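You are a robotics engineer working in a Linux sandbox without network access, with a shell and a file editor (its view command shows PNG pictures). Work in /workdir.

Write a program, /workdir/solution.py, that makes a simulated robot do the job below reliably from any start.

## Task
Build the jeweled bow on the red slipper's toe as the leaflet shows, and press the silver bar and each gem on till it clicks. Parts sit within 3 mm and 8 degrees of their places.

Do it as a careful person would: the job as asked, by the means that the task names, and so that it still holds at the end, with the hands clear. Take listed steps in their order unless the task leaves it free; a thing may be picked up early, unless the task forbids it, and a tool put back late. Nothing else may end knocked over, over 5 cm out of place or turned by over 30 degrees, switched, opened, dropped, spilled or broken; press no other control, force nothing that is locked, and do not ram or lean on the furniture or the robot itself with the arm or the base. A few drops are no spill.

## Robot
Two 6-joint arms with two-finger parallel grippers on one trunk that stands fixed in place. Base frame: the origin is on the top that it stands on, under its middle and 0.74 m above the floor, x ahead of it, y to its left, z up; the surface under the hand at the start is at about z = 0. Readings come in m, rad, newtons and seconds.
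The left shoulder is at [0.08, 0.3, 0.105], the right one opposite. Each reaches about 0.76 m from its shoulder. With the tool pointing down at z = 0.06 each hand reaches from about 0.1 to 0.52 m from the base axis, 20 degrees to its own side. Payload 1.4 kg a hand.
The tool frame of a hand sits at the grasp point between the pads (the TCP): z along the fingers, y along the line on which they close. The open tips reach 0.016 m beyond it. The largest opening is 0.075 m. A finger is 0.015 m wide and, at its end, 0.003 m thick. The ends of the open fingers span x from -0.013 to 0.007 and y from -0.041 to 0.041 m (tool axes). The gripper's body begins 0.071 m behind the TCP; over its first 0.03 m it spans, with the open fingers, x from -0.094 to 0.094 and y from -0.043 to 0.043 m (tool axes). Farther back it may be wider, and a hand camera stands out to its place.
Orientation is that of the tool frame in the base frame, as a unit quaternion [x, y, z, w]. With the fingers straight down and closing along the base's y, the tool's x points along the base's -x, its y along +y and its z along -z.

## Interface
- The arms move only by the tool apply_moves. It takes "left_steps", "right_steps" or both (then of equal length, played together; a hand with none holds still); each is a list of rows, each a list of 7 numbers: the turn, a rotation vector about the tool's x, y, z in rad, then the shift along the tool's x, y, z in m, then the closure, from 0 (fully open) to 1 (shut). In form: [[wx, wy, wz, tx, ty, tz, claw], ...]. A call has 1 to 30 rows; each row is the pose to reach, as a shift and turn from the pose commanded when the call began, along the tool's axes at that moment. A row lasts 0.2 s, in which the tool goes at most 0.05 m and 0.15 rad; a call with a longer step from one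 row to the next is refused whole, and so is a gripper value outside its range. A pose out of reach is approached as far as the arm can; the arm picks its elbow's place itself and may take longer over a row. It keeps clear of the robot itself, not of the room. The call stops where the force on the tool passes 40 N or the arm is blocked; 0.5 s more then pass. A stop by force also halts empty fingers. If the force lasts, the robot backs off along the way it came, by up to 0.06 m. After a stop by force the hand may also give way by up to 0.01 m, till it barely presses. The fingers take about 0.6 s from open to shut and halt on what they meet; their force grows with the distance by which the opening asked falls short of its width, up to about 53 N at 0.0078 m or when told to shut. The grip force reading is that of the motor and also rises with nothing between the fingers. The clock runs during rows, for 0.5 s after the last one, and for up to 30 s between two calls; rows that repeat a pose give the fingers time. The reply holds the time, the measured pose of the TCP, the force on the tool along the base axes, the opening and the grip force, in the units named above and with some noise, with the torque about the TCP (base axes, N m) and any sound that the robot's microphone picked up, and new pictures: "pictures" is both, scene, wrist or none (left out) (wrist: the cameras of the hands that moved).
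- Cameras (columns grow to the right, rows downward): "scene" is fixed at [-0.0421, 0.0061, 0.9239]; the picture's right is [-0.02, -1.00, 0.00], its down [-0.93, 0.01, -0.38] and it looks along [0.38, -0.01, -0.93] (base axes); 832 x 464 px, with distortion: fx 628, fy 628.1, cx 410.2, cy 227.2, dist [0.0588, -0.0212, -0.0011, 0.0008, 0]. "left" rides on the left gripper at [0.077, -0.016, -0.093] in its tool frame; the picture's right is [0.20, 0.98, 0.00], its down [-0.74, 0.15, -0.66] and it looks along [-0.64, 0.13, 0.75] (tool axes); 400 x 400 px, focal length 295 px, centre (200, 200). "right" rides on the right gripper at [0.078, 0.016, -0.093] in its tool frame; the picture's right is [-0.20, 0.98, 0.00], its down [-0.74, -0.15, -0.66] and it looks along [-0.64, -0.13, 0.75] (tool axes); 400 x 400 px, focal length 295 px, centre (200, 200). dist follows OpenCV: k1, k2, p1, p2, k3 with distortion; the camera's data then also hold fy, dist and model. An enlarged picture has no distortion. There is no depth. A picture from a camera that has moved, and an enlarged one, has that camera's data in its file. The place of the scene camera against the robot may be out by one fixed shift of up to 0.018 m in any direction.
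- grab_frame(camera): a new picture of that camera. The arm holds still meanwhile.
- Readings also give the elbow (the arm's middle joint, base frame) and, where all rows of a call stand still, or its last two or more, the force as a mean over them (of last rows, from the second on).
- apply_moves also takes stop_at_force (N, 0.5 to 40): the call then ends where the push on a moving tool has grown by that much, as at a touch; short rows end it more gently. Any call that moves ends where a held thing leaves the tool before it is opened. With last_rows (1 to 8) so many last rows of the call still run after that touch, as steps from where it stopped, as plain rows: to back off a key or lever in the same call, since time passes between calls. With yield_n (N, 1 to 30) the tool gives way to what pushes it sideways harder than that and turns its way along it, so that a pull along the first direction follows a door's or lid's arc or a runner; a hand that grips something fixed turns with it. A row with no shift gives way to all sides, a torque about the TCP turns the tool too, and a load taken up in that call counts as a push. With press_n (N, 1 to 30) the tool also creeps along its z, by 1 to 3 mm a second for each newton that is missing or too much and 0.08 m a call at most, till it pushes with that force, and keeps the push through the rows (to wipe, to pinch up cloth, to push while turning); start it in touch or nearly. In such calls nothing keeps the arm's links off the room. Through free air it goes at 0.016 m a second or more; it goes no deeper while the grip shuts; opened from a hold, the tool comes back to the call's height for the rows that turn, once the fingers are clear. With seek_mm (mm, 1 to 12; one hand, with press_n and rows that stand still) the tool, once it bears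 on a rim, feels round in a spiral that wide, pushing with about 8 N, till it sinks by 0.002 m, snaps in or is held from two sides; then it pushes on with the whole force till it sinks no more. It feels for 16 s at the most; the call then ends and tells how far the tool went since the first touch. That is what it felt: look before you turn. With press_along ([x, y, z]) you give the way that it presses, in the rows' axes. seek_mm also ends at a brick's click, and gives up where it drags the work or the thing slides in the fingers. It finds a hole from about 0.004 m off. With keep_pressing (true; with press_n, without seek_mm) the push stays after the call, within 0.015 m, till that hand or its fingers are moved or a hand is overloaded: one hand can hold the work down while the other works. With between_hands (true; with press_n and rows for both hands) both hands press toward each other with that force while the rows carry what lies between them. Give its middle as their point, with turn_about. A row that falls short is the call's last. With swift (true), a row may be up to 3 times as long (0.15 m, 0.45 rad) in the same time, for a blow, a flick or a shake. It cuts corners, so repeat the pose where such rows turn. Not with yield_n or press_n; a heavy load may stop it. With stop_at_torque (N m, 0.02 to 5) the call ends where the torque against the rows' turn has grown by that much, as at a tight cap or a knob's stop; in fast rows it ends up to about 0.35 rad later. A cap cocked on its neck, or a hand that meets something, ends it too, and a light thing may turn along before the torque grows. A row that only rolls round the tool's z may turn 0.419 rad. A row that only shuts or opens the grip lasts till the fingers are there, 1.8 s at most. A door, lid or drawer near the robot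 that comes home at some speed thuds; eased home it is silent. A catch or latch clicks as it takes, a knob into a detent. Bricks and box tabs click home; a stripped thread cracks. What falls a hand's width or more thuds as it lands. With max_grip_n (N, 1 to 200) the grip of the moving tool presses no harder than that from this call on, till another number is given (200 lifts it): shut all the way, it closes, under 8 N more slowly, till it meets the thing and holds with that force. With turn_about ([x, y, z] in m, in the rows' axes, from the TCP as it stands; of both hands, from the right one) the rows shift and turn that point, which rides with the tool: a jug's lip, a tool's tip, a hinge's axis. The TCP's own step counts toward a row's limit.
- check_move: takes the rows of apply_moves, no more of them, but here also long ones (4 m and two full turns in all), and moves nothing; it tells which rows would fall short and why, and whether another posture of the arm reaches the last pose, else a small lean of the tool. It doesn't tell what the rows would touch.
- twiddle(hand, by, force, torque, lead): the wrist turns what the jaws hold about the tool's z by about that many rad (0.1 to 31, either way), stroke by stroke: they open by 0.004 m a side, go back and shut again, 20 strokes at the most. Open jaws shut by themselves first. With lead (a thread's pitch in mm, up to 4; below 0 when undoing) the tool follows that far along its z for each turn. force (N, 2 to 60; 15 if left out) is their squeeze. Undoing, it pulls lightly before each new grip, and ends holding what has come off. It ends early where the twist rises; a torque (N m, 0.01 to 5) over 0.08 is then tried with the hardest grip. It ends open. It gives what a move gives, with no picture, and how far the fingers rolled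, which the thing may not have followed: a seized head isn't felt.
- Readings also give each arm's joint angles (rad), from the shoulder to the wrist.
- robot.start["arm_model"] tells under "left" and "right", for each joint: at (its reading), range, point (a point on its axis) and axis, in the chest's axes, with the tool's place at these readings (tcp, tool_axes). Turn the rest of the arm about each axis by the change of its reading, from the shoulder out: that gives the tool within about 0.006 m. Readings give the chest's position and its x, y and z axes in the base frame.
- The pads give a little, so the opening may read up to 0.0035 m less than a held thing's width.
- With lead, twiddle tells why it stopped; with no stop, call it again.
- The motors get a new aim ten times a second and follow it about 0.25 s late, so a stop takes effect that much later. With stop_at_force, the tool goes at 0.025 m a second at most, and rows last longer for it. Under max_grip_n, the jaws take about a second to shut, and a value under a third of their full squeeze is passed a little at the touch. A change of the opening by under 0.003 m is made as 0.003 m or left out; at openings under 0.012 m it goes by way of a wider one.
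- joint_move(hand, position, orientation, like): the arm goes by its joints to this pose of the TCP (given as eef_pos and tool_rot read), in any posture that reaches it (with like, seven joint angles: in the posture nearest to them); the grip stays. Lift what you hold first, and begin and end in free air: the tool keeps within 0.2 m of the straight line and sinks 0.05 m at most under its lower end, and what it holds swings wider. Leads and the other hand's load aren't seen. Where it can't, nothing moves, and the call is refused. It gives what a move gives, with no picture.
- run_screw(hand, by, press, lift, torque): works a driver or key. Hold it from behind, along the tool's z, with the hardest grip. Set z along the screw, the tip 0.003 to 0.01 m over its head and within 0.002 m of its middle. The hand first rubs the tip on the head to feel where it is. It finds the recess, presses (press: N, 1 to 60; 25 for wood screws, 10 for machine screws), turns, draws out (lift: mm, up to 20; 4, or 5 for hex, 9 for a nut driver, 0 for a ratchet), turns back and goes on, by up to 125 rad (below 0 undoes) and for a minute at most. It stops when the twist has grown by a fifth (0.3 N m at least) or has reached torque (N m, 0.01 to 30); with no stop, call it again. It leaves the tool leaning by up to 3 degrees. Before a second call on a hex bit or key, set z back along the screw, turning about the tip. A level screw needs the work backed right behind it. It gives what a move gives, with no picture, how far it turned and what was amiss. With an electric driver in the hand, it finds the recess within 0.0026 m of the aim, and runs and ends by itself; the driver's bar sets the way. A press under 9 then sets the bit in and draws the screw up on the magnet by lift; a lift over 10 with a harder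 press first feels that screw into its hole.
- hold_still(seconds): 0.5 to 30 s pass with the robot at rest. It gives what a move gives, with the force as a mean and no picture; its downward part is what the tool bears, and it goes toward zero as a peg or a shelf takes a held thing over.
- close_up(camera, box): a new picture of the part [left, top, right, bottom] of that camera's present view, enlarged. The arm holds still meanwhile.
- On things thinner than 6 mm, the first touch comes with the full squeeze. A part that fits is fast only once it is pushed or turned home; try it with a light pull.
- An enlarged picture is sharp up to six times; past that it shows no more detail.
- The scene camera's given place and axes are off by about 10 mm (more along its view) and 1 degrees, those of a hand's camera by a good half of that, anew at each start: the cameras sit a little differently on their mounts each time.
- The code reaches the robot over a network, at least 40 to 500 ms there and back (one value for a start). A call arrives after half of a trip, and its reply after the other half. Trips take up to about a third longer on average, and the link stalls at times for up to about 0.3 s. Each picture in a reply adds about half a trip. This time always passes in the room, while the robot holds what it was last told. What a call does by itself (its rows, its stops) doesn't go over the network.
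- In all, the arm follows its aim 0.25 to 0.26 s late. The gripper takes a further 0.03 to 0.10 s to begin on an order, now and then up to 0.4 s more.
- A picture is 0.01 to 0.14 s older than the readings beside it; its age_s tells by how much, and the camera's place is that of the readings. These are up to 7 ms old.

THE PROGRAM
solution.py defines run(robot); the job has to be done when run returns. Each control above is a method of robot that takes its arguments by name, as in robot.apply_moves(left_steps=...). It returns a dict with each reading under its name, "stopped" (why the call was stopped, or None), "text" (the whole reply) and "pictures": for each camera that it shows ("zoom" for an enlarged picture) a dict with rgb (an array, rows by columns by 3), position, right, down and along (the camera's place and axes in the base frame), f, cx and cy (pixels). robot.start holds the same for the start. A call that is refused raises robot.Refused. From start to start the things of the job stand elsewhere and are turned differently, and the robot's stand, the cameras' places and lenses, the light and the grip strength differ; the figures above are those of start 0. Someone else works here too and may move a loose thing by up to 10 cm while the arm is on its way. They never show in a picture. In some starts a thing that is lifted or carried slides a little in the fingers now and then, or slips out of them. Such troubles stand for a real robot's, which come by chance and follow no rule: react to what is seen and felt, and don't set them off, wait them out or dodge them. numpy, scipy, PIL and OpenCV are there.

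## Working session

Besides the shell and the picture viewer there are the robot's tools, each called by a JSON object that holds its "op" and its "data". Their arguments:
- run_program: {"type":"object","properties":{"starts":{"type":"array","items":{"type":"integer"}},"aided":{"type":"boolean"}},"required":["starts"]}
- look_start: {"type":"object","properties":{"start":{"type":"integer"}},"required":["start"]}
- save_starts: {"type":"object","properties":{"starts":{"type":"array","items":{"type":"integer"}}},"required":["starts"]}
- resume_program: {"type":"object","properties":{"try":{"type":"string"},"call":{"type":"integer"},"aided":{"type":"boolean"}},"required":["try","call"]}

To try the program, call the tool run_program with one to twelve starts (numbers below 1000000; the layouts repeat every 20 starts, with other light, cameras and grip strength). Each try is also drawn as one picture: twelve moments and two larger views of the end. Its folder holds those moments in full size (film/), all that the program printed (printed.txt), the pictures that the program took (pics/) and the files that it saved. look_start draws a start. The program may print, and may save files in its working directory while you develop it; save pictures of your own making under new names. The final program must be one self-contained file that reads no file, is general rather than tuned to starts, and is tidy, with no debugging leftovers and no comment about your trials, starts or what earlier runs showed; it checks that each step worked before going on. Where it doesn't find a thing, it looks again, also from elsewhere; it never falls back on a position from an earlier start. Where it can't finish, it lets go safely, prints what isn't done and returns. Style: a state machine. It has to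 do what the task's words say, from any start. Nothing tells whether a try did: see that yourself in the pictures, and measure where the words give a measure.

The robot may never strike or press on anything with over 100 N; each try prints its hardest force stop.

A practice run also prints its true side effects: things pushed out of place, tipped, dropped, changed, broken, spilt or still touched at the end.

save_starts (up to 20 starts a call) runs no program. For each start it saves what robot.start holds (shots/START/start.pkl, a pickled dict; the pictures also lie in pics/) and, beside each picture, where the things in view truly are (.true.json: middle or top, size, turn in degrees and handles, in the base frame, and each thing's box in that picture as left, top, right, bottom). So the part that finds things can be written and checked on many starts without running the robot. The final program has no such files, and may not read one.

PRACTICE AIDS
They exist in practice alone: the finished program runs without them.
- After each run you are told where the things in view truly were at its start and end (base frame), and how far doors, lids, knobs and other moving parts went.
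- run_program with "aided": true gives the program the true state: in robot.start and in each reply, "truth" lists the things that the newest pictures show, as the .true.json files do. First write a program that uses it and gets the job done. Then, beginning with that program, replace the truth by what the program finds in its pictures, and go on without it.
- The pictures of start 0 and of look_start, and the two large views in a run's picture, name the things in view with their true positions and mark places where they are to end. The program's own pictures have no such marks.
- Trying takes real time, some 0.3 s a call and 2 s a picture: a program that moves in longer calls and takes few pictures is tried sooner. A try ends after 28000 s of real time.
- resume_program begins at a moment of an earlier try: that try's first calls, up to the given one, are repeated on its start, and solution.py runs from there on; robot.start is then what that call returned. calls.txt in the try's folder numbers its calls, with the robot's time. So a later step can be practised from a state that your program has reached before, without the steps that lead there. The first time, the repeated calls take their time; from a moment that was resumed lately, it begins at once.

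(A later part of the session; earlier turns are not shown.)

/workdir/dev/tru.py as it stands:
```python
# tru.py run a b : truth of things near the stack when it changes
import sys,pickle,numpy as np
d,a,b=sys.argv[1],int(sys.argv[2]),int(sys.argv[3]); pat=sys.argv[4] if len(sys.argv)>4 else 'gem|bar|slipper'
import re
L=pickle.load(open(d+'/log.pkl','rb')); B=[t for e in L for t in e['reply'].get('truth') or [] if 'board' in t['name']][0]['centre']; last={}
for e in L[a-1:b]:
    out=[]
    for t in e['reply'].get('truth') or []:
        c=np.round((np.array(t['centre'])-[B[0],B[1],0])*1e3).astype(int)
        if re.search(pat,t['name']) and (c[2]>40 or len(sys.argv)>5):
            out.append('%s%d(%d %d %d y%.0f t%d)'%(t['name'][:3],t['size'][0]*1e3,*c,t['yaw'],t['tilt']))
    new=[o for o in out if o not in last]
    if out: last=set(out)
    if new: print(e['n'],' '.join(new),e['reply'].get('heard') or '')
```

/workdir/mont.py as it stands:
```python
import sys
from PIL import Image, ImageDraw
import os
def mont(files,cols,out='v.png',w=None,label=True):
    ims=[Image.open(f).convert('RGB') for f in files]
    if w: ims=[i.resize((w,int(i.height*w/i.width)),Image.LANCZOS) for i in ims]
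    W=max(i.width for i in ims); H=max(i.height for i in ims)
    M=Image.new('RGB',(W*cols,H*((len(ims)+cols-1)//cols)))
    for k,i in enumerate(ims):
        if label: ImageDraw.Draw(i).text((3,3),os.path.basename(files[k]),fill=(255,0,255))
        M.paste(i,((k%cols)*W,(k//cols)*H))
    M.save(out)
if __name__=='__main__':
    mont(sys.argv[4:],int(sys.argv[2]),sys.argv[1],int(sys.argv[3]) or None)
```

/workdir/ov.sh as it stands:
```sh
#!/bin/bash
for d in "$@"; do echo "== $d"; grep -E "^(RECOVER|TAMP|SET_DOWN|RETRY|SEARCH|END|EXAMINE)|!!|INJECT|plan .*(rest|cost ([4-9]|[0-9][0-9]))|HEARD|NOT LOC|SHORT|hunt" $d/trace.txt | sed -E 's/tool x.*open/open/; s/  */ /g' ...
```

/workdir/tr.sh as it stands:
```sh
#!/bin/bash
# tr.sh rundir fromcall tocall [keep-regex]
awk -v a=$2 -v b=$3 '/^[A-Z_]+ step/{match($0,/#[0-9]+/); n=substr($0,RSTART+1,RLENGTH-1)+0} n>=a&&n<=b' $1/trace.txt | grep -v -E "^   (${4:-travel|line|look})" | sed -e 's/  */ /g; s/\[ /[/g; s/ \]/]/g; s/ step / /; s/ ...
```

```bash
cd /workdir && ./ov.sh runs/022_start203 runs/022_start216 | head -120; ls runs/022_start203 | head -30; cat dev/hook.py
```

```text
== runs/022_start203
 INJECT move to [33.83 92.8 12.6 ]
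SET_DOWN step 0 #17 t 34
 hunt 0.98 115 [34.93 93.1 10.09 -1.39 -0.66 2.64] 1.8s
 INJECT drop at row 6 of 11
 #36 HEARD None STOPPED the held thing left the tool (injected) w 0.0
 !! Trouble('the left arm was stopped: the held thing left the tool (injected)')
RECOVER step 0 #36 t 67
 hunt 0.41 51 [ 1.84 42.15 29.58 -13.19 -17.2 4.76] 2.8s
 hunt 0.78 89 [ 2.71 46.26 16.58 23.51 4.47 -0.51] 3.6s
 hunt 0.52 52 [ 2.08 43.93 28.76 -34.86 0.99 3.57] 3.6s
 plan left cost 36.6 open 41 rest [-160. -332.32 1. ] tilt 0 0.1s
 #51 HEARD None STOPPED stopped in row 8 (left hand): the force on the tool passed its limit at 41 N (the readings are from after 
 !! Trouble('the left arm was stopped: stopped in row 8 (left hand): the force on the tool passed its limit at 41 N (the readings 
RECOVER step 0 #51 t 110
 hunt 0.94 154 [ 2.99 64.5 23.46 -40.7 6.28 25.65] 1.1s
 plan left cost 7.6 open 45 rest [-149.32 -340.18 1. ] tilt 0 0.5s
 !! Trouble('the hand did not get the ribbon')
RECOVER step 0 #67 t 147
 hunt 0.88 105 [ 4.52 60.53 21.91 -43.55 8. 25.25] 3.7s
 plan left cost 8.4 open 45 rest [-150.68 -329.82 1. ] tilt 0 0.3s
 !! Trouble('the fingers do not get round the ribbon')
RECOVER step 0 #82 t 194
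 hunt 0.94 129 [ 5.17 58.59 22.32 -44.18 6.49 23.58] 0.7s
 look o042 left 0.52 108 moved [ 0.17 0.11 -0.57 -0.05 0.04 0.05] NOT LOCATED
 plan left cost 10.9 open 45 rest [-149.32 -340.18 1. ] tilt 0 0.4s
 !! Trouble('the fingers do not get round the ribbon')
RECOVER step 0 #97 t 232
 hunt 0.89 105 [ 4.54 58.34 23.78 -43.68 8.06 23.98] 3.6s
 plan left cost 11.4 open 45 rest [-150.68 -329.82 1. ] tilt 0 0.4s
 !! Trouble('the fingers do not get round the ribbon')
RECOVER step 0 #113 t 282
 hunt 0.92 124 [ 5.37 58.43 21.4 -43.8 5.7 23.24] 0.7s
 plan left cost 13.9 open 45 rest [-149.32 -340.18 1. ] tilt 0 0.5s
 !! Trouble('the fingers do not get round the ribbon')
RECOVER step 0 #128 t 320
 hunt 0.88 111 [ 3.56 58.19 23.93 -44.08 7.88 23.67] 3.5s
 plan left cost 14.4 open 45 rest [-150.68 -329.82 1. ] tilt 0 0.4s
 !! Trouble('the fingers do not get round the ribbon')
RECOVER step 0 #144 t 371
 hunt 0.92 123 [ 4.77 58.34 21.92 -43.91 6.36 23.18] 0.7s
 plan left cost 16.9 open 45 rest [-120. -352.32 1. ] tilt 0 0.4s
 !! Trouble('the fingers do not get round the ribbon')
RECOVER step 0 #159 t 409
 hunt 0.91 127 [ 3.22 58.58 24.9 -43.56 8.36 23.54] 1.2s
 plan left cost 17.3 open 45 rest [-150.68 -329.82 1. ] tilt 0 0.4s
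 !! Trouble('the fingers do not get round the ribbon')
END step 0 calls 176 pics 75 t 462.3 cpu 55 real 620
inserts: 0 0 0 0 0 0 0 0 0
== runs/022_start216
 INJECT move to [ 21.11 102.76 12.6 ]
SET_DOWN step 0 #17 t 37
 hunt 0.90 152 [ 21.12 101.47 13.64 -14.62 7.49 -5.82] 1.8s
 plan left cost 7.5 open 45 rest [-180. 302.32 1. ] tilt 0 0.2s
 !! Trouble('the fingers do not get round the ribbon')
RECOVER step 0 #35 t 79
 hunt 0.82 204 [ 14.98 98.67 15.02 -16.53 5.6 -8. ] 4.0s
 plan left cost 7.7 open 45 rest [-160. 267.68 1. ] tilt 0 0.3s
 !! Trouble('the fingers do not get round the ribbon')
RECOVER step 0 #49 t 117
 hunt 0.90 177 [ 14.73 98.6 15.61 -16.05 7.98 -8.71] 0.7s
 plan left cost 10.0 open 45 rest [-160. 267.68 1. ] tilt 0 0.3s
 !! Trouble('the hand did not get the ribbon')
RECOVER step 0 #61 t 147
 hunt 0.89 177 [ 14.6 96.01 14.62 -13.68 7.08 -10.38] 0.8s
 plan left cost 7.8 open 45 rest [-180. 302.32 1. ] tilt 0 0.3s
 !! Trouble('the fingers do not get round the ribbon')
RECOVER step 0 #75 t 182
 hunt 0.93 228 [ 13.85 94.06 13.34 -11.76 5.82 -11.4 ] 0.9s
 plan left cost 10.5 open 45 rest [-150.68 -289.82 1. ] tilt 0 0.3s
 !! Trouble('the hand did not get the ribbon')
RECOVER step 0 #87 t 215
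 hunt 0.93 228 [ 14.71 93.54 13.55 -11.84 5.82 -12. ] 0.7s
 plan left cost 12.7 open 45 rest [-187.32 -285. 1. ] tilt 0 0.3s
 !! Trouble('the hand did not get the ribbon')
RECOVER step 0 #99 t 240
 hunt 0.93 198 [ 13.3 92.78 14.03 -11.99 6.57 -11.29] 0.7s
 plan left cost 13.5 open 45 rest [-187.32 -285. 1. ] tilt 0 0.3s
 !! Trouble('the hand did not get the ribbon')
RECOVER step 0 #114 t 279
 hunt 0.92 195 [ 11.09 88.96 14.11 -11.69 6.23 -16.26] 0.7s
 plan left cost 7.5 open 45 rest [-189.32 -300.18 1. ] tilt 0 0.3s
 !! Trouble('the fingers do not get round the ribbon')
RECOVER step 0 #129 t 318
 hunt 0.91 186 [ 10.61 87.72 14.11 -11.46 6.64 -16.48] 0.7s
 plan left cost 7.7 open 45 rest [-150.68 -289.82 1. ] tilt 0 0.3s
 !! Trouble('the fingers do not get round the ribbon')
RECOVER step 0 #143 t 353
 hunt 0.93 224 [ 9.63 86.46 13.83 -11.79 6.36 -17.61] 0.7s
 plan left cost 11.5 open 41 rest [-189.32 -300.18 1. ] tilt 0 0.3s
 !! Trouble('the fingers do not get round the ribbon')
END step 0 calls 158 pics 71 t 393.6 cpu 37 real 568
inserts: 0 0 0 0 0 0 0 0 0
calls.txt
film
film.png
log.pkl
meas.pkl
o001_look.jpg
o002_look.jpg
o003_look.jpg
o004_stack.jpg
o005_look.jpg
o006_thing.jpg
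o007_look.jpg
o008_held.jpg
o009_look.jpg
o010_thing.jpg
o011_thing.jpg
o012_thing.jpg
o013_look.jpg
o014_thing.jpg
o015_look.jpg
o016_thing.jpg
o017_thing.jpg
o018_look.jpg
o019_thing.jpg
o020_thing.jpg
o021_look.jpg
o022_thing.jpg
o023_thing.jpg
o024_look.jpg
o025_look.jpg

# ---- dev hooks
import pickle, time, sys, traceback
from PIL import Image
np.set_printoptions(precision=2,suppress=True,linewidth=200)
LOG=[]; COUNT=[0]; OUT=open('trace.txt','w'); JOB=[None]; TRUTH={}; NCALL=[0]; NOW=[0]; NPIC=[0]
def say(*a):
    print(*a,file=OUT,flush=True)
def pose(x,y,z,yaw=0,lean=0,roll=0):
    return flat(x,y,z,yaw*DEG)@frame(DOWN)@step([roll*DEG,lean*DEG,0,0,0,0])
def vec(T):
    x=unstep(T); return np.r_[x[3:]*1e3,x[:3]/DEG]
def dv(A,B):
    return np.r_[(A[:3,3]-B[:3,3])*1e3,rotvec(A[:3,:3]@B[:3,:3].T)/DEG]
def save():
    pickle.dump(LOG,open('log.pkl','wb')); pickle.dump(MEAS,open('meas.pkl','wb')); pickle.dump(SIGHTS,open('sights.pkl','wb'))
def overlay(fit,tag):
    ims=[]
    for l in fit.outlines:
        im=cv2.resize(np.clip(l.view.rgb,0,255).astype(np.uint8),None,fx=1.5,fy=1.5,interpolation=cv2.INTER_CUBIC)
        for p,g in zip(l.edge-l.n*l.miss[:,None],l.good): cv2.circle(im,tuple(np.round((p+.5)*1.5-.5).astype(int)),1,(0,255,0) if g else (255,0,255),-1)
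        ims.append(im)
    COUNT[0]+=1; keep_measure(tag)
    if not ims: ims=[np.clip(LAST[1][0][0].rgb,0,255).astype(np.uint8)]
    Image.fromarray(np.hstack(ims)).save('o%03d_%s.jpg'%(COUNT[0],tag),quality=85)
    return COUNT[0]
_measure=measure
LAST=[None]
def measure(*a,**k):
    f=_measure(*a,**k); LAST[0]=f; LAST[1:]=[a,k,f.T.copy()]; return f
NAMES={id(v):k for k,v in dict(BOARD=BOARD,TABLE=TABLE,SLIPPER=SLIPPER,LEAFLET=LEAFLET,PALM=PALM,F0=FINGERS[0],F1=FINGERS[1],RIBBON=RIBBON.shape,LARGE_BOW=LARGE_BOW.shape,SMALL_BOW=SMALL_BOW.shape,BAR=BAR.shape,RED_GEM=RED_GEM.shape,GREEN_GEM=GREEN_GEM.shape,BLUE_GEM=BLUE_GEM.shape).items()}
MEAS={}; SIGHTS=[]
def keep_measure(tag):
    a,k,out=LAST[1:]; nm=lambda L:[(NAMES[id(s)],T) for s,T in L]
    MEAS[COUNT[0]]=dict(tag=tag,views=[dict(rgb=v.rgb.astype(np.uint8),f=v.f,centre=v.centre,white=v.white) for v in a[0]],T=a[1],prior=a[2],parts=nm(a[3]),others=nm(a[4]) if len(a)>4 else [],k=k,out=out,
        cams={x.side:x.camera() for x in JOB[0].arms},things=[(t.T,t.sure,t.seated) for t in JOB[0].world.things],plate=JOB[0].world.plate,leaflet=JOB[0].world.leaflet)
_look=Arm.look
def look(self,*a,**k):
    before=self.pose(); v=_look(self,*a,**k); f=LAST[0]; after=self.pose()
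    say('   look o%03d %s %.2f %d'%(overlay(f,'look'),self.side,f.share,f.points),'moved',dv(after,before),'' if v.located else 'NOT LOCATED')
    return v
Arm.look=look
_see_thing=see_thing
_hunt_part=hunt_part; HUNT=[0]
def hunt_part(*a):
    HUNT[0]=1; t=time.process_time(); f=_hunt_part(*a); HUNT[0]=0; say('   hunt %.2f %d'%(f.share,f.points),vec(f.T),'%.1fs'%(time.process_time()-t)); return f
def see_thing(arm,view,thing,*a,**k):
    f=_see_thing(arm,view,thing,*a,**k)
    if HUNT[0]: return f
    say('   thing o%03d %s %.2f %d'%(overlay(f,'thing'),thing.kind.name,f.share,f.points),'moved',dv(f.T,thing.T),'at',carry(f.T,thing.shape.middle)*1e3,'tilt %.0f yaw %.0f'%(tilt_of(f.T)/DEG,yaw_of(f.T)/DEG)); return f
_see_held=see_held
def see_held(arm,*a,**k):
    f=_see_held(arm,*a,**k); say('   held o%03d %.2f %d'%(overlay(f,'held'),f.share,f.points),'moved',dv(f.T,arm.grip),'at',f.T[:3,3]*1e3); return f
_see_stack=see_stack
def see_stack(arm,*a,**k):
    f=_see_stack(arm,*a,**k); say('   stack o%03d %.2f %d'%(overlay(f,'stack'),f.share,f.points),'plate',vec(f.T)[[0,1,5]]); return f
_gem_pose=gem_pose
def gem_pose(world,gem,sights):
    SIGHTS.append(dict(n=NCALL[0],kind=gem.kind.name,T=gem.T,sights=[(dict(f=s.view.f,centre=s.view.centre,rgb=s.view.rgb.astype(np.uint8),white=s.view.white),s.T,s.reach) for s in sights[-1:]]))
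    T,miss,lead=_gem_pose(world,gem,sights); say('   gem_pose',gem.kind.name,len(sights),'mid',carry(T,gem.shape.middle)*1e3,'tilt %.0f'%(tilt_of(T)/DEG),'az %.0f'%(np.arctan2(T[1,2],T[0,2])/DEG),'miss %.2f lead %.2f'%(miss,lead)); return T,miss,lead
_plan_move=plan_move
def plan_move(world,arms,thing,seat):
    t=time.process_time(); p=_plan_move(world,arms,thing,seat); T=thing.T@p.grasp.T
    say('   plan %s cost %.1f'%(p.arm.side,p.cost),'tool x',T[:3,0],'z',T[:3,2],'open %.0f'%(p.grasp.opening*1e3),'seat x %s'%(seat@p.turn@p.grasp.T)[:3,0] if p.rest is None else 'rest %s tilt %.0f'%(p.rest[:3,3]*1e3,tilt_of(p.rest)/DEG),'%.1fs'%(time.process_time()-t)); return p
def _wrap_move(name):
    f=getattr(Arm,name)
    def g(self,T,*a,**k):
        r=f(self,T,*a,**k); say('   %s #%d %s to'%(name,NCALL[0],self.side[0]),T[:3,3]*1e3,'off',dv(self.pose(),T),'F',self.force,'w %.1f'%(self.width*1e3),r['stopped'] or ''); return r
    setattr(Arm,name,g)
for _n in ('travel','line','settle'): _wrap_move(_n)
_play=Arm.play; PRESSING=[None]
def play(self,*a,**k):
    r=_play(self,*a,**k)
    if PRESSING[0] is not None: say('     push #%d'%NCALL[0],dv(self.pose(),PRESSING[0]),'F',self.force,'w %.1f'%(self.width*1e3),r['stopped'] or '',r.get('heard') or '')
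    elif r.get('heard') or r['stopped']: say('   #%d HEARD'%NCALL[0],r.get('heard'),'STOPPED',r['stopped'],'w %.1f'%(self.width*1e3))
    return r
Arm.play=play
_press=Arm.press
def press(self,*a):
    PRESSING[0]=self.pose()
    try: return _press(self,*a)
    finally: PRESSING[0]=None
Arm.press=press
_feel=Arm.feel
def feel(self,T,X,r):
    _feel(self,T,X,r); say('   feel #%d r %.1f'%(NCALL[0],r*1e3),dv(self.pose(),T),'F',self.force)
Arm.feel=feel
_notice=Job.notice
def notice(self,*a,**k):
    before=[t.T is None for t in self.world.things]; _notice(self,*a,**k)
    for t,b in zip(self.world.things,before):
        if b and t.T is not None: say('   noticed',t.kind.name,t.middle()*1e3)
Job.notice=notice
class Spy:
    def __init__(self,robot): self._r=robot; self.start=robot.start; self.Refused=robot.Refused
    def __getattr__(self,name):
        f=getattr(self._r,name)
        def g(**k):
            NCALL[0]+=1
            r=f(**k); e=dict(call=name,args=k,n=NCALL[0],reply={a:b for a,b in r.items() if a!='pictures'})
            J=JOB[0]; NOW[0]=r.get('t',NOW[0]); NPIC[0]+=len(r.get('pictures') or {})
            if J and J.arms: e['aim']={a.side:a.aim for a in J.arms}
            LOG.append(e)
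            if r.get('pictures'): e['pictures']={c:dict(p,rgb=cv2.imencode('.png',np.asarray(p['rgb'],np.uint8)[...,::-1],[cv2.IMWRITE_PNG_COMPRESSION,1])[1].tobytes()) for c,p in r['pictures'].items()}
            if 'short' in r.get('text',''): say('   #%d SHORT'%NCALL[0],[l for l in r['text'].split('\n') if 'short' in l])
            return r
        return g
def _wrap_state(name):
    f=getattr(Job,name)
    def g(self,*a,**k):
        if name not in('choose','advance'): say('%s step %d #%d t %.0f'%(name.upper(),self.step,NCALL[0],NOW[0]))
        try: return f(self,*a,**k)
        except Exception as e:
            say('  !!',repr(e))
            if not isinstance(e,Trouble): say(traceback.format_exc())
            raise
    g.__name__=name
    setattr(Job,name,g)
for _n in 'survey inspect choose search locate think approach pick set_down bring align insert lower press examine retry release check tamp advance recover finish'.split():
    if hasattr(Job,_n): _wrap_state(_n)
def run(robot):
    J=JOB[0]=Job(Spy(robot)); t0=time.time(); pickle.dump(dict(robot.start),open('start.pkl','wb'))
    try: J.run()
    finally:
        for t in J.world.things: say(t.kind.name,t.seated,None if t.T is None else t.middle()*1e3)
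        say('END step',J.step,'calls',NCALL[0],'pics',NPIC[0],'t',NOW[0],'cpu %.0f'%time.process_time(),'real %.0f'%(time.time()-t0)); save()
```

```bash
cd /workdir && ls runs/022_start203/o0[23]* | tr '\n' ' '; ./tr.sh runs/022_start203 36 90 xxx | head -70; python3 dev/tru.py 022_start203 36 70 ribbon | head -40
```

```text
runs/022_start203/o020_thing.jpg runs/022_start203/o021_look.jpg runs/022_start203/o022_thing.jpg runs/022_start203/o023_thing.jpg runs/022_start203/o024_look.jpg runs/022_start203/o025_look.jpg runs/022_start203/o026_thing.jpg runs/022_start203/o027_thing.jpg runs/022_start203/o028_look.jpg runs/022_start203/o029_thing.jpg runs/022_start203/o030_look.jpg runs/022_start203/o031_thing.jpg runs/022_start203/o032_look.jpg runs/022_start203/o033_thing.jpg runs/022_start203/o034_thing.jpg runs/022_start203/o035_look.jpg runs/022_start203/o036_thing.jpg runs/022_start203/o037_look.jpg runs/022_start203/o038_thing.jpg runs/022_start203/o039_look.jpg RECOVER 0 #36
LOCATE 0 #37
 travel #38 l to [-46.1 71.8 98.6] off [-1.6 -1.8 0.9 0.3 0.6 0.1] F [2.6 0.7 1.6] w 49.6 
 look o015 left 0.8 150 moved [-0.9 0.7 -0.1 0.1 0.0 0.1] 
 thing o016 ribbon 0.2 30 moved [-1.5 2.7 -0.7 -0.4 -0.2 6.4] at [-19.7 50.9 13.3] tilt 0 yaw 8
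 hunt 0.4 51 [1.8 42.1 29.5 -13.1 -17.2 4.7] 2.8s
 thing o017 ribbon 0.4 54 moved [-2.4 -0.3 2.6 5.5 2.3 2.0] at [-20.4 39.5 29.5] tilt 17 yaw 7
 travel #42 l to [-17.5 85.2 98.7] off [-1.1 -3.9 0.0 -0.0 -0.8 -0.5] F [-1.3 -1. -1.3] w 49.6 
 look o018 left 0.8 185 moved [0.5 1.3 0.2 -0.2 -0.1 -0.0] 
 thing o019 ribbon 0.6 86 moved [0.7 -8.6 1.7 -3.9 3.3 3.6] at [-17.3 40.7 17.1] tilt 5 yaw 5
 hunt 0.7 89 [2.7 46.2 16.5 23.5 4.4 -0.5] 3.6s
 thing o020 ribbon 0.6 104 moved [-0.8 -0.2 -1.4 -1.1 2.2 -0.1] at [-17.7 45. 19.7] tilt 23 yaw 0
 travel #45 l to [-31.4 71.4 106.3] off [-7.1 -1.1 -0.7 -0.0 1.1 1.2] F [-1. 0.4 -0.9] w 49.6 
 look o021 left 0.8 152 moved [0.1 0.3 -0.8 0.0 -0.1 0.0] 
 thing o022 ribbon 0.2 53 moved [1.0 6.1 -0.2 0.2 -0.1 8.2] at [-16.3 48.3 19.4] tilt 23 yaw 8
 hunt 0.5 52 [2.0 43.9 28.7 -34.8 0.9 3.5] 3.6s
 thing o023 ribbon 0.3 72 moved [0.4 0.1 -0.5 -2.3 0.8 -1.0] at [-17.3 44.9 31.2] tilt 37 yaw 2
THINK 0 #47
 plan left cost 36.6 tool x [-0. -1. -0.0] z [-0.1 0.0 -0.9] open 41 rest [-160. -332.3 1.] tilt 0 0.1s
APPROACH 0 #47
 travel #48 l to [-1.4 44.4 63.8] off [-1.5 -1.8 3.8 -0.4 -0.6 -0.2] F [0.3 0.4 2.2] w 40.6 
 look o024 left 0.8 75 moved [0.4 -0.4 0.6 -0.0 -0.0 -0.0] 
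PICK 0 #49
 settle #50 l to [-1.4 44.4 45.8] off [-1.4 -0.3 18.0 0.2 -1.1 -0.2] F [2.8 3.1 15.7] w 40.8 
 #51 HEARD None STOPPED stopped in row 8 (left hand): the force on the tool passed its limit at 41 N (the readings are from after the stop); the comma
 !! Trouble('the left arm was stopped: stopped in row 8 (left hand): the force on the tool passed its limit at 41 N (the readings are from after the s
RECOVER 0 #51
 line #52 l to [-7.8 43.4 94.3] off [0.6 0.4 -9.9 -0.0 0.1 0.0] F [-1. 0.4 -2.5] w 40.6 
LOCATE 0 #52
 travel #53 l to [-31.4 71.4 106.3] off [1.2 0.4 -7.3 0.6 -0.3 0.3] F [-0.3 -1.9 -0.9] w 49.6 
 look o025 left 0.9 173 moved [0.2 0.1 -0.5 0.0 0.0 0.0] 
 thing o026 ribbon 0.2 37 moved [3.6 -4.4 -0.1 -5.0 -0.9 0.0] at [-14.1 40.9 19.4] tilt 18 yaw -0
 hunt 0.9 154 [2.9 64.5 23.4 -40.7 6.2 25.6] 1.1s
 thing o027 ribbon 0.9 216 moved [-0.0 -0.1 0.2 -0.1 0.1 0.0] at [-15.1 58.7 30.5] tilt 41 yaw 22
 travel #56 l to [-11.6 56.4 122.0] off [5.1 2.0 -4.6 -0.0 -1.1 -0.0] F [0.5 2.9 1.5] w 49.6 
 look o028 left 0.9 158 moved [0.4 0.0 0.7 -0.0 -0.0 0.0] 
 thing o029 ribbon 0.9 228 moved [-1.0 0.7 -1.4 0.6 0.6 0.5] at [-16.0 59.2 29.3] tilt 40 yaw 23
THINK 0 #57
 plan left cost 7.6 tool x [0.4 -0.7 0.4] z [-0.0 -0.5 -0.8] open 45 rest [-149.3 -340.1 1.] tilt 0 0.5s
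APPROACH 0 #57
 travel #58 l to [-2.6 72.3 68.5] off [0.9 -1.2 -6.3 0.5 -0.2 0.0] F [-3.3 -5.5 -1.3] w 44.7 
 look o030 left 0.8 148 moved [0.1 -1.2 0.2 -0.1 0.1 -0.2] 
 thing o031 ribbon 1.0 222 moved [0.1 -0.2 0.5 -0.1 0.2 -0.1] at [-15.8 59.0 30.] tilt 40 yaw 22
PICK 0 #60
 settle #61 l to [-2.3 72.1 51.1] off [3.6 0.9 -4.1 -0.1 -0.7 0.2] F [0.7 2.4 -0.5] w 44.7 
 settle #62 l to [-2.3 72.1 39.1] off [2.7 0.6 7.3 -0.4 -1.0 1.0] F [-0.8 2.6 4.9] w 44.7 
 settle #63 l to [-2.3 72.1 51.1] off [-0.7 -1.0 -1.8 0.1 0.0 -0.1] F [-0.3 -0.6 0.2] w 44.7 
 settle #64 l to [-2.3 72.1 39.1] off [-0.1 -0.6 7.6 -0.6 -0.0 0.5] F [0.4 3.2 4.1] w 44.9 
 settle #65 l to [-2.3 72.1 51.1] off [0.0 0.8 -0.7 0.2 0.0 0.0] F [0.7 -1.1 -1.] w 44.7 
 settle #66 l to [-2.3 72.1 39.1] off [1.5 0.8 3.8 0.1 -0.2 0.1] F [1. 1.1 3.2] w 44.7 
 !! Trouble('the hand did not get the ribbon')
RECOVER 0 #67
 line #68 l to [-1.2 73.2 72.8] off [-0.6 -0. -3.7 -0.5 0.5 0.1] F [-1.5 0.5 -2.2] w 0.0 
LOCATE 0 #68
 travel #69 l to [-29.7 45.0 119.3] off [0.5 -0.4 0.9 -0.6 0.2 0.9] F [1.8 0.9 1.9] w 49.8 
 look o032 left 0.9 208 moved [0.4 0.2 0.1 -0.0 -0.1 0.0] 
 thing o033 ribbon 0.8 156 moved [2.0 -4.7 0.1 -2.4 -1. -1.4] at [-14.0 55.0 30.0] tilt 43 yaw 20
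 hunt 0.8 105 [4.5 60.5 21.9 -43.5 8. 25.2] 3.7s
 thing o034 ribbon 0.8 160 moved [-0.3 -0.6 1.4 0.7 -0.7 -0.4] at [-14.0 54.9 30.4] tilt 43 yaw 20
 travel #71 l to [-9.9 53.8 121.8] off [2.5 0.2 0.6 0.5 -0.3 -0.7] F [0. 0. 0.2] w 49.8 
 look o035 left 0.8 185 moved [-0.6 0.4 -0.0 -0.0 0.0 0.0] 
 thing o036 ribbon 0.9 232 moved [-1.3 -0.2 -0.6 -0.2 0.3 0.2] at [-15.3 54.6 29.9] tilt 43 yaw 20
THINK 0 #72
 plan left cost 8.4 tool x [-0.4 0.7 -0.5] z [-0.0 -0.5 -0.8] open 45 rest [-150.6 -329.8 1.] tilt 0 0.3s
APPROACH 0 #72
 travel #74 l to [-1.6 67.8 68.5] off [-1.3 0.0 -0.4 0.7 0.2 0.2] F [-1.6 -2.2 -1.5] w 44.9 
 look o037 left 0.7 181 moved [-0.1 0.6 -0.5 0.1 0.1 -0.2] 
 thing o038 ribbon 1.0 157 moved [1.1 -0.9 2.6 -0.3 -1.0 0.1] at [-14.3 53.6 32.2] tilt 44 yaw 20
PICK 0 #76
 settle #77 l to [-0.8 66.9 53.1] off [-0.3 -0.4 0.2 0.1 -0.0 -0.2] F [-0.2 0.3 -0.2] w 44.9 Traceback (most recent call last):
  File "/workdir/dev/tru.py", line 5, in <module>
    L=pickle.load(open(d+'/log.pkl','rb')); B=[t for e in L for t in e['reply'].get('truth') or [] if 'board' in t['name']][0]['centre']; last={}
                  ~~~~^^^^^^^^^^^^^^^^^^^
FileNotFoundError: [Errno 2] No such file or directory: '022_start203/log.pkl'
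```

```bash
cd /workdir && python3 mont.py /tmp/m.png 4 400 runs/022_start203/o0{15_look,16_thing,18_look,20_thing,23_thing,24_look,27_thing,31_thing}.jpg; python3 dev/tru.py runs/022_start203 36 70 ribbon | head -20
```

```text
(no output)
```

View /tmp/m.png

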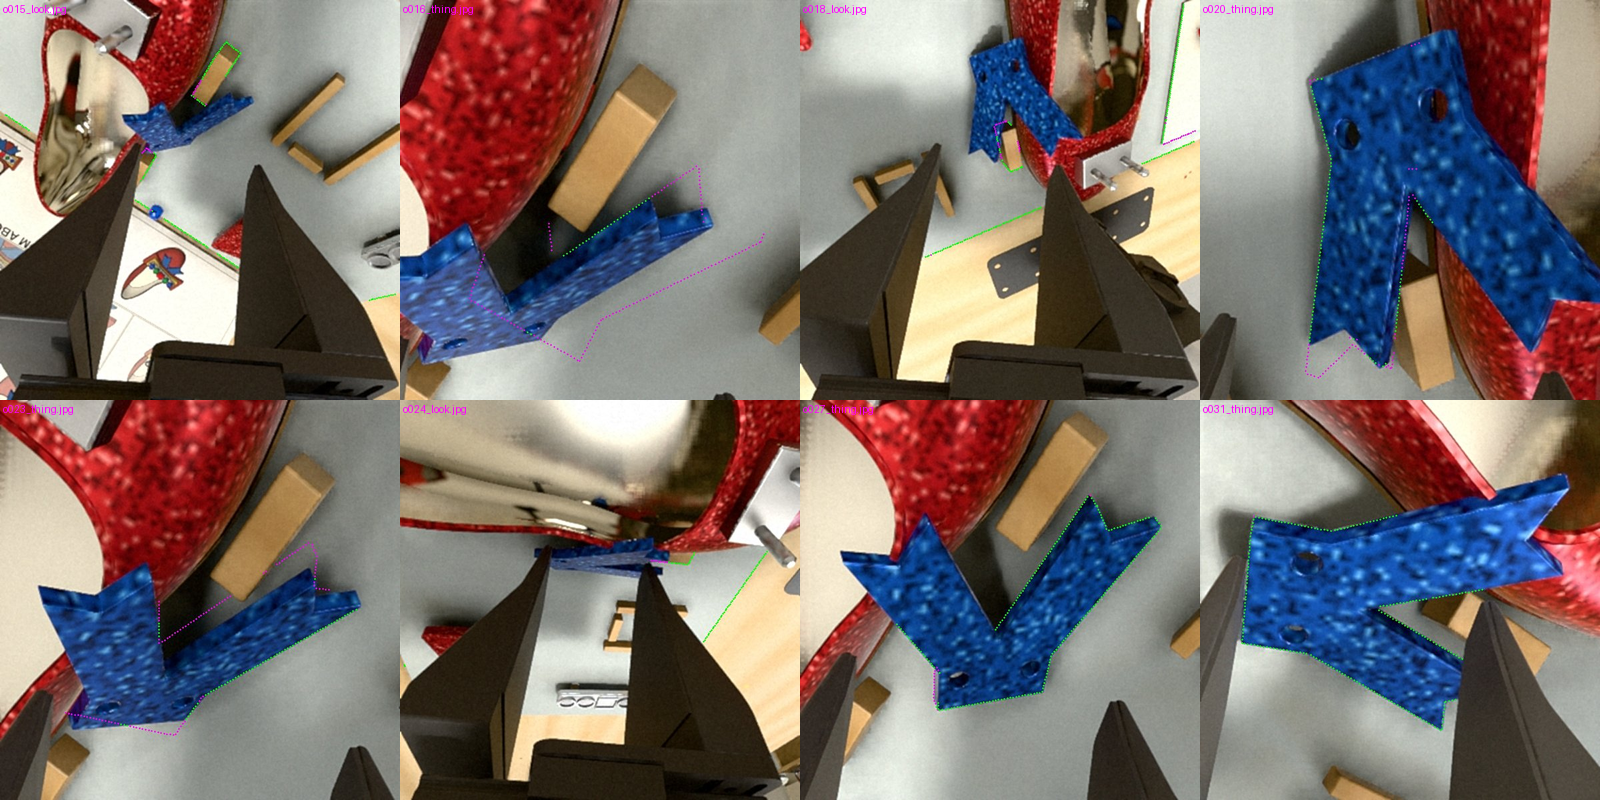

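```bash
cd /workdir && ./ov.sh runs/022_start214 runs/022_start218 runs/022_start219 | cut -c1-110 | awk 'NR<=150' | uniq | head -130
```

```text
== runs/022_start214
 INJECT move to [ -4.06 119.45 12.6 ]
SET_DOWN step 1 #36 t 82
 hunt 1.00 112 [ -4.29 120.39 11.52 0.77 -0.03 175.39] 1.6s
 INJECT drop at row 11 of 12
 #56 HEARD None STOPPED the held thing left the tool (injected) w 0.0
 !! Trouble('the left arm was stopped: the held thing left the tool (injected)')
RECOVER step 1 #56 t 127
 INJECT drop at row 9 of 14
 #70 HEARD None STOPPED the held thing left the tool (injected) w 0.0
 !! Trouble('the left arm was stopped: the held thing left the tool (injected)')
RECOVER step 2 #70 t 150
 hunt 0.95 82 [-20.3 -33.23 54.2 -13.85 29.26 2.09] 0.4s
 !! Trouble('no hand can take the small bow where it lies')
RECOVER step 2 #75 t 160
 hunt 1.00 87 [-23.25 -33.24 57.26 -13.05 30.53 1.12] 0.4s
 !! Trouble('no hand can take the small bow where it lies')
RECOVER step 2 #79 t 170
 hunt 1.00 86 [-23.19 -33.45 57.25 -12.75 29.81 1.31] 0.4s
 !! Trouble('no hand can take the small bow where it lies')
RECOVER step 2 #83 t 181
 hunt 1.00 87 [-23.19 -33.84 56.94 -12.68 29.78 1.5 ] 0.4s
 !! Trouble('no hand can take the small bow where it lies')
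RECOVER step 2 #87 t 192
 hunt 1.00 86 [-23.3 -33.29 57.25 -13.18 30.11 1.16] 0.4s
 !! Trouble('no hand can take the small bow where it lies')
RECOVER step 2 #91 t 203
 hunt 1.00 85 [-23.25 -33.59 57.23 -12.58 29.83 1.41] 0.4s
 !! Trouble('no hand can take the small bow where it lies')
RECOVER step 2 #95 t 213
 hunt 0.99 86 [-23.15 -33.65 56.76 -12.99 29.96 1.34] 0.4s
 !! Trouble('no hand can take the small bow where it lies')
RECOVER step 2 #99 t 224
 hunt 1.00 88 [-23.21 -33.69 56.97 -12.59 29.86 1.36] 0.4s
 !! Trouble('no hand can take the small bow where it lies')
RECOVER step 2 #103 t 235
 hunt 0.99 86 [-23.21 -33.34 56.98 -13.17 30.07 1.15] 0.3s
 !! Trouble('no hand can take the small bow where it lies')
RECOVER step 2 #107 t 246
 hunt 1.00 86 [-23.14 -33.45 56.88 -12.9 30.23 1.26] 0.4s
 !! Trouble('no hand can take the small bow where it lies')
END step 2 calls 112 pics 67 t 260.5 cpu 34 real 349
inserts: 1 0 0 0 0 0 0 0 0
== runs/022_start218
 INJECT drop at row 20 of 30
 #37 HEARD None STOPPED the held thing left the tool (injected) w 0.0
 !! Trouble('the left arm was stopped: the held thing left the tool (injected)')
RECOVER step 1 #37 t 87
 hunt 0.98 187 [ 12.07 86.3 18.12 -6.51 5.22 -77.11] 0.5s
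 plan left cost 2.2 open 36 rest [-170. -135. 1.] tilt 0 0.3s
SET_DOWN step 1 #49 t 116
 hunt 0.99 209 [-170.49 -136.93 -1.62 0.57 -1.15 -164.99] 0.4s
 INJECT move to [ 40.86 -217.03 12.6 ]
SET_DOWN step 2 #80 t 188
 hunt 1.00 125 [ 41.28 -219.22 9.94 0.48 0.33 178.71] 1.4s
 plan left cost 5.0 open 30 seat x [ 0. 0.98 -0.17] 0.1s
 INJECT drop at row 10 of 14
 #99 HEARD None STOPPED the held thing left the tool (injected) w 0.0
 !! Trouble('the left arm was stopped: the held thing left the tool (injected)')
RECOVER step 2 #99 t 229
 hunt 0.68 21 [-34.34 -13.76 51.36 -10.35 0.31 -14.08] 0.9s
 hunt 0.83 56 [-33.36 -19.02 68.62 -13.6 13.06 7.14] 1.8s
SEARCH step 2 #106 t 241
SEARCH step 2 #108 t 247
SEARCH step 2 #109 t 252
SEARCH step 2 #110 t 255
 hunt 0.76 13 [ 36.98 1.65 25.84 28.62 -13.98 137.43] 1.7s
 hunt 0.44 43 [-68.73 -44.86 15.79 25.53 8.85 173.06] 2.1s
SEARCH step 2 #118 t 276
SEARCH step 2 #119 t 284
 hunt 0.13 2 [-43.27 -9.97 26. -32.56 -0.04 163.95] 0.5s
 hunt 0.29 4 [-35.21 -7.3 27.36 7.27 35.96 171.53] 0.4s
SEARCH step 2 #127 t 304
SEARCH step 2 #128 t 309
SEARCH step 2 #129 t 314
SEARCH step 2 #130 t 318
SEARCH step 2 #137 t 350
 hunt 0.16 7 [ 25.79 25.92 44.34 20.32 -3.45 133.46] 0.7s
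 hunt 0.17 14 [ 35.61 20.27 33.49 -21.66 8.59 138.81] 1.3s
SEARCH step 2 #145 t 373
SEARCH step 2 #147 t 386
SEARCH step 2 #148 t 390
SEARCH step 2 #150 t 398
SEARCH step 2 #151 t 404
SEARCH step 2 #152 t 408
SEARCH step 2 #154 t 417
SEARCH step 2 #155 t 423
SEARCH step 2 #157 t 432
SEARCH step 2 #159 t 440
SEARCH step 2 #160 t 445
SEARCH step 2 #161 t 449
END step 2 calls 163 pics 91 t 458.9 cpu 49 real 617
inserts: 1 1 0 0 0 0 0 0 0
== runs/022_start219
 INJECT move to [ 1.78 146.18 12.6 ]
SET_DOWN step 1 #35 t 93
 hunt 0.87 140 [ 1.42 146.78 9.18 2.14 0.13 5.68] 3.4s
 INJECT drop at row 1 of 14
 #72 HEARD None STOPPED the held thing left the tool (injected) w 0.0
 !! Trouble('the left arm was stopped: the held thing left the tool (injected)')
RECOVER step 2 #72 t 193
 hunt 0.89 184 [ 75.94 -191.25 17.15 -2.66 -10.11 -0.86] 0.4s
 plan left cost 6.0 open 34 seat x [-0. 0.98 -0.17] 0.1s
 INJECT move to [ 23.01 260.24 12.6 ]
SET_DOWN step 3 #100 t 264
 hunt 0.90 18 [ 5.51 245.21 35.36 13.06 30.64 97.23] 2.7s
 !! Trouble('the silver bar is not where it was')
RECOVER step 3 #109 t 282
 hunt 0.86 83 [ 3.64 256.05 23.16 0.89 18.68 90.06] 2.2s
 hunt 0.86 146 [ 22.91 260.89 10. 0.91 -0.96 85.08] 3.1s
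 INJECT drop at row 2 of 17
 #193 HEARD None STOPPED the held thing left the tool (injected) w 0.0
 !! Trouble('the left arm was stopped: the held thing left the tool (injected)')
RECOVER step 6 #193 t 514
 plan left cost 3.5 open 22 rest [ -70.47 -155.27 16.38] tilt 5 0.8s
 !! Trouble('the green gem is not where it was')
RECOVER step 6 #200 t 530
 plan left cost 5.1 open 24 seat x [ 0. 0.98 -0.17] 0.4s
 !! Trouble('the left arm cannot reach there')
RECOVER step 6 #212 t 568
 !! Trouble('the left arm cannot reach there')
RECOVER step 6 #213 t 569
 !! Trouble('the left arm cannot reach there')
RECOVER step 6 #214 t 570
 !! Trouble('the left arm cannot reach there')
RECOVER step 6 #215 t 572
 !! Trouble('the left arm cannot reach there')
RECOVER step 6 #216 t 573
 !! Trouble('the left arm cannot reach there')
RECOVER step 6 #217 t 575
```

```bash
cd /workdir && ./tr.sh runs/022_start219 200 214 xxx | head -30; ./tr.sh runs/022_start218 99 106 xxx; grep -E "thing o" runs/022_start214/trace.txt | tail -1
```

```text
RECOVER 6 #200
LOCATE 6 #200
 travel #201 l to [31.6 -285.7 69.4] off [3.0 2.3 7.8 -1.2 -0.5 -0.3] F [-4. 5.6 -2.5] w 50.1 
 look o080 left 1.0 250 moved [1.1 0.8 0.5 -0.0 0.0 0.1] 
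 gem_pose green gem 2 mid [29.6 -292.2 8.4] tilt 0 az 0 miss 1.0 lead 0.30
 gem_pose green gem 1 mid [30.0 -292.4 6.2] tilt 0 az 0 miss 0.2 lead 0.48
 thing o081 green gem 0.8 148 moved [-0.0 -0.1 0.0 0.0 0.0 -0.0] at [30.0 -292.6 6.2] tilt 0 yaw 20
THINK 6 #202
 plan left cost 5.1 tool x [-0.0 0.9 -0.1] z [0.0 -0.1 -0.9] open 24 seat x [0. 0.9 -0.1] 0.4s
APPROACH 6 #202
 travel #203 l to [29.7 -289.8 51.3] off [8.0 -1.1 8.9 -1.6 -1.8 0.5] F [-0.9 1. -0.1] w 23.0 
 look o082 left 0.9 238 moved [-2.3 3.5 -0.8 0.1 -0.0 -0.0] 
 gem_pose green gem 2 mid [30.3 -292.7 6.2] tilt 0 az 0 miss 0.4 lead 0.31
 thing o083 green gem 0.7 123 moved [0.1 -0.0 0.0 0.0 0.0 -0.4] at [30.5 -292.8 6.2] tilt 0 yaw 20
PICK 6 #205
 settle #206 l to [30.2 -290.0 33.3] off [1.6 0.6 -0.4 -0.1 -0.1 0.1] F [4.3 -4.8 1.3] w 23.0 
 settle #207 l to [30.2 -290.0 21.3] off [1.7 -1.9 3.8 -0.5 -0.4 0.0] F [0.8 -1.5 0.] w 23.0 
 settle #208 l to [30.2 -290.0 33.3] off [1.1 -0.9 8.2 -0.7 -0.7 -0.2] F [-6. 7.4 -1.8] w 23.0 
 settle #209 l to [30.2 -290.0 21.3] off [0.0 0.8 -2.8 0.1 0.1 0.0] F [2. -0.3 0.4] w 23.0 
 settle #210 l to [30.2 -290.0 33.3] off [-0.4 0.9 -6.3 0.5 0.3 0.1] F [-2.4 3.5 -1.6] w 23.0 
 settle #211 l to [30.2 -290.0 21.3] off [0.8 1.1 0.6 -0.0 0.0 -0.0] F [2.6 -2.5 0.6] w 23.0 
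 !! Trouble('the left arm cannot reach there')
RECOVER 6 #212
 !! Trouble('the left arm cannot reach there')
RECOVER 6 #213
 !! Trouble('the left arm cannot reach there')
RECOVER 6 #214
 !! Trouble('the left arm cannot reach there')
RECOVER 2 #99
LOCATE 2 #100
 travel #101 l to [-36.4 5.9 141.5] off [2.8 -1.7 -0.8 -0.4 -0.3 -0.2] F [2.5 -2.7 1.3] w 50.3 
 look o042 left 0.8 222 moved [0.1 -0.4 0.3 0.0 0.0 0.] 
 thing o043 small bow 0.2 14 moved [3.1 -0.9 0.6 -0.5 -0.2 4.0] at [-39. -23.1 57.6] tilt 1 yaw 4
 hunt 0.6 21 [-34.3 -13.7 51.3 -10.3 0.3 -14.0] 0.9s
 thing o044 small bow 0.5 41 moved [0.8 2.0 -0.9 -5.9 0.7 -0.8] at [-33.3 -10.8 53.2] tilt 16 yaw -15
 travel #104 l to [-70.8 -21.5 141.5] off [0.0 -0.1 1.0 -0.7 0.3 -0.2] F [3.2 -0.4 1.5] w 50.3 
 look o045 left 0.7 192 moved [-0.8 -0.6 0.4 -0.1 0.0 -0.0] 
 thing o046 small bow 0.0 9 moved [6.2 -1.8 4.2 -2.3 -0.6 4.3] at [-35.8 -23.9 61.1] tilt 2 yaw 4
 hunt 0.8 56 [-33.3 -19.0 68.6 -13.6 13.0 7.1] 1.8s
 thing o047 small bow 0.6 70 moved [1.5 -0.2 -0.2 1.3 -1.5 -0.1] at [-31.2 -18.6 71.2] tilt 17 yaw 6
SEARCH 2 #106
 travel #107 l to [-5.6 137.9 192.8] off [-1.3 -1.3 -2.5 -0.3 -0.5 0.0] F [-3.3 -2.1 -4.] w 50.3 
   thing o074 small bow 0.97 155 moved [ 0.18  1.01  0.31 -0.76  0.55 -0.03] at [-21.88 -30.17  60.85] tilt 35 yaw -4
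```

```bash
cd /workdir && python3 mont.py /tmp/m.png 4 400 runs/022_start218/o04{2_look,4_thing,5_look,7_thing}.jpg runs/022_start214/o07{3_*,4_*}.jpg runs/022_start219/o08{2_look,3_thing}.jpg; ls runs/022_start214/o07*
```

```text
runs/022_start214/o070_look.jpg
runs/022_start214/o071_thing.jpg
runs/022_start214/o072_thing.jpg
runs/022_start214/o073_look.jpg
runs/022_start214/o074_thing.jpg
```

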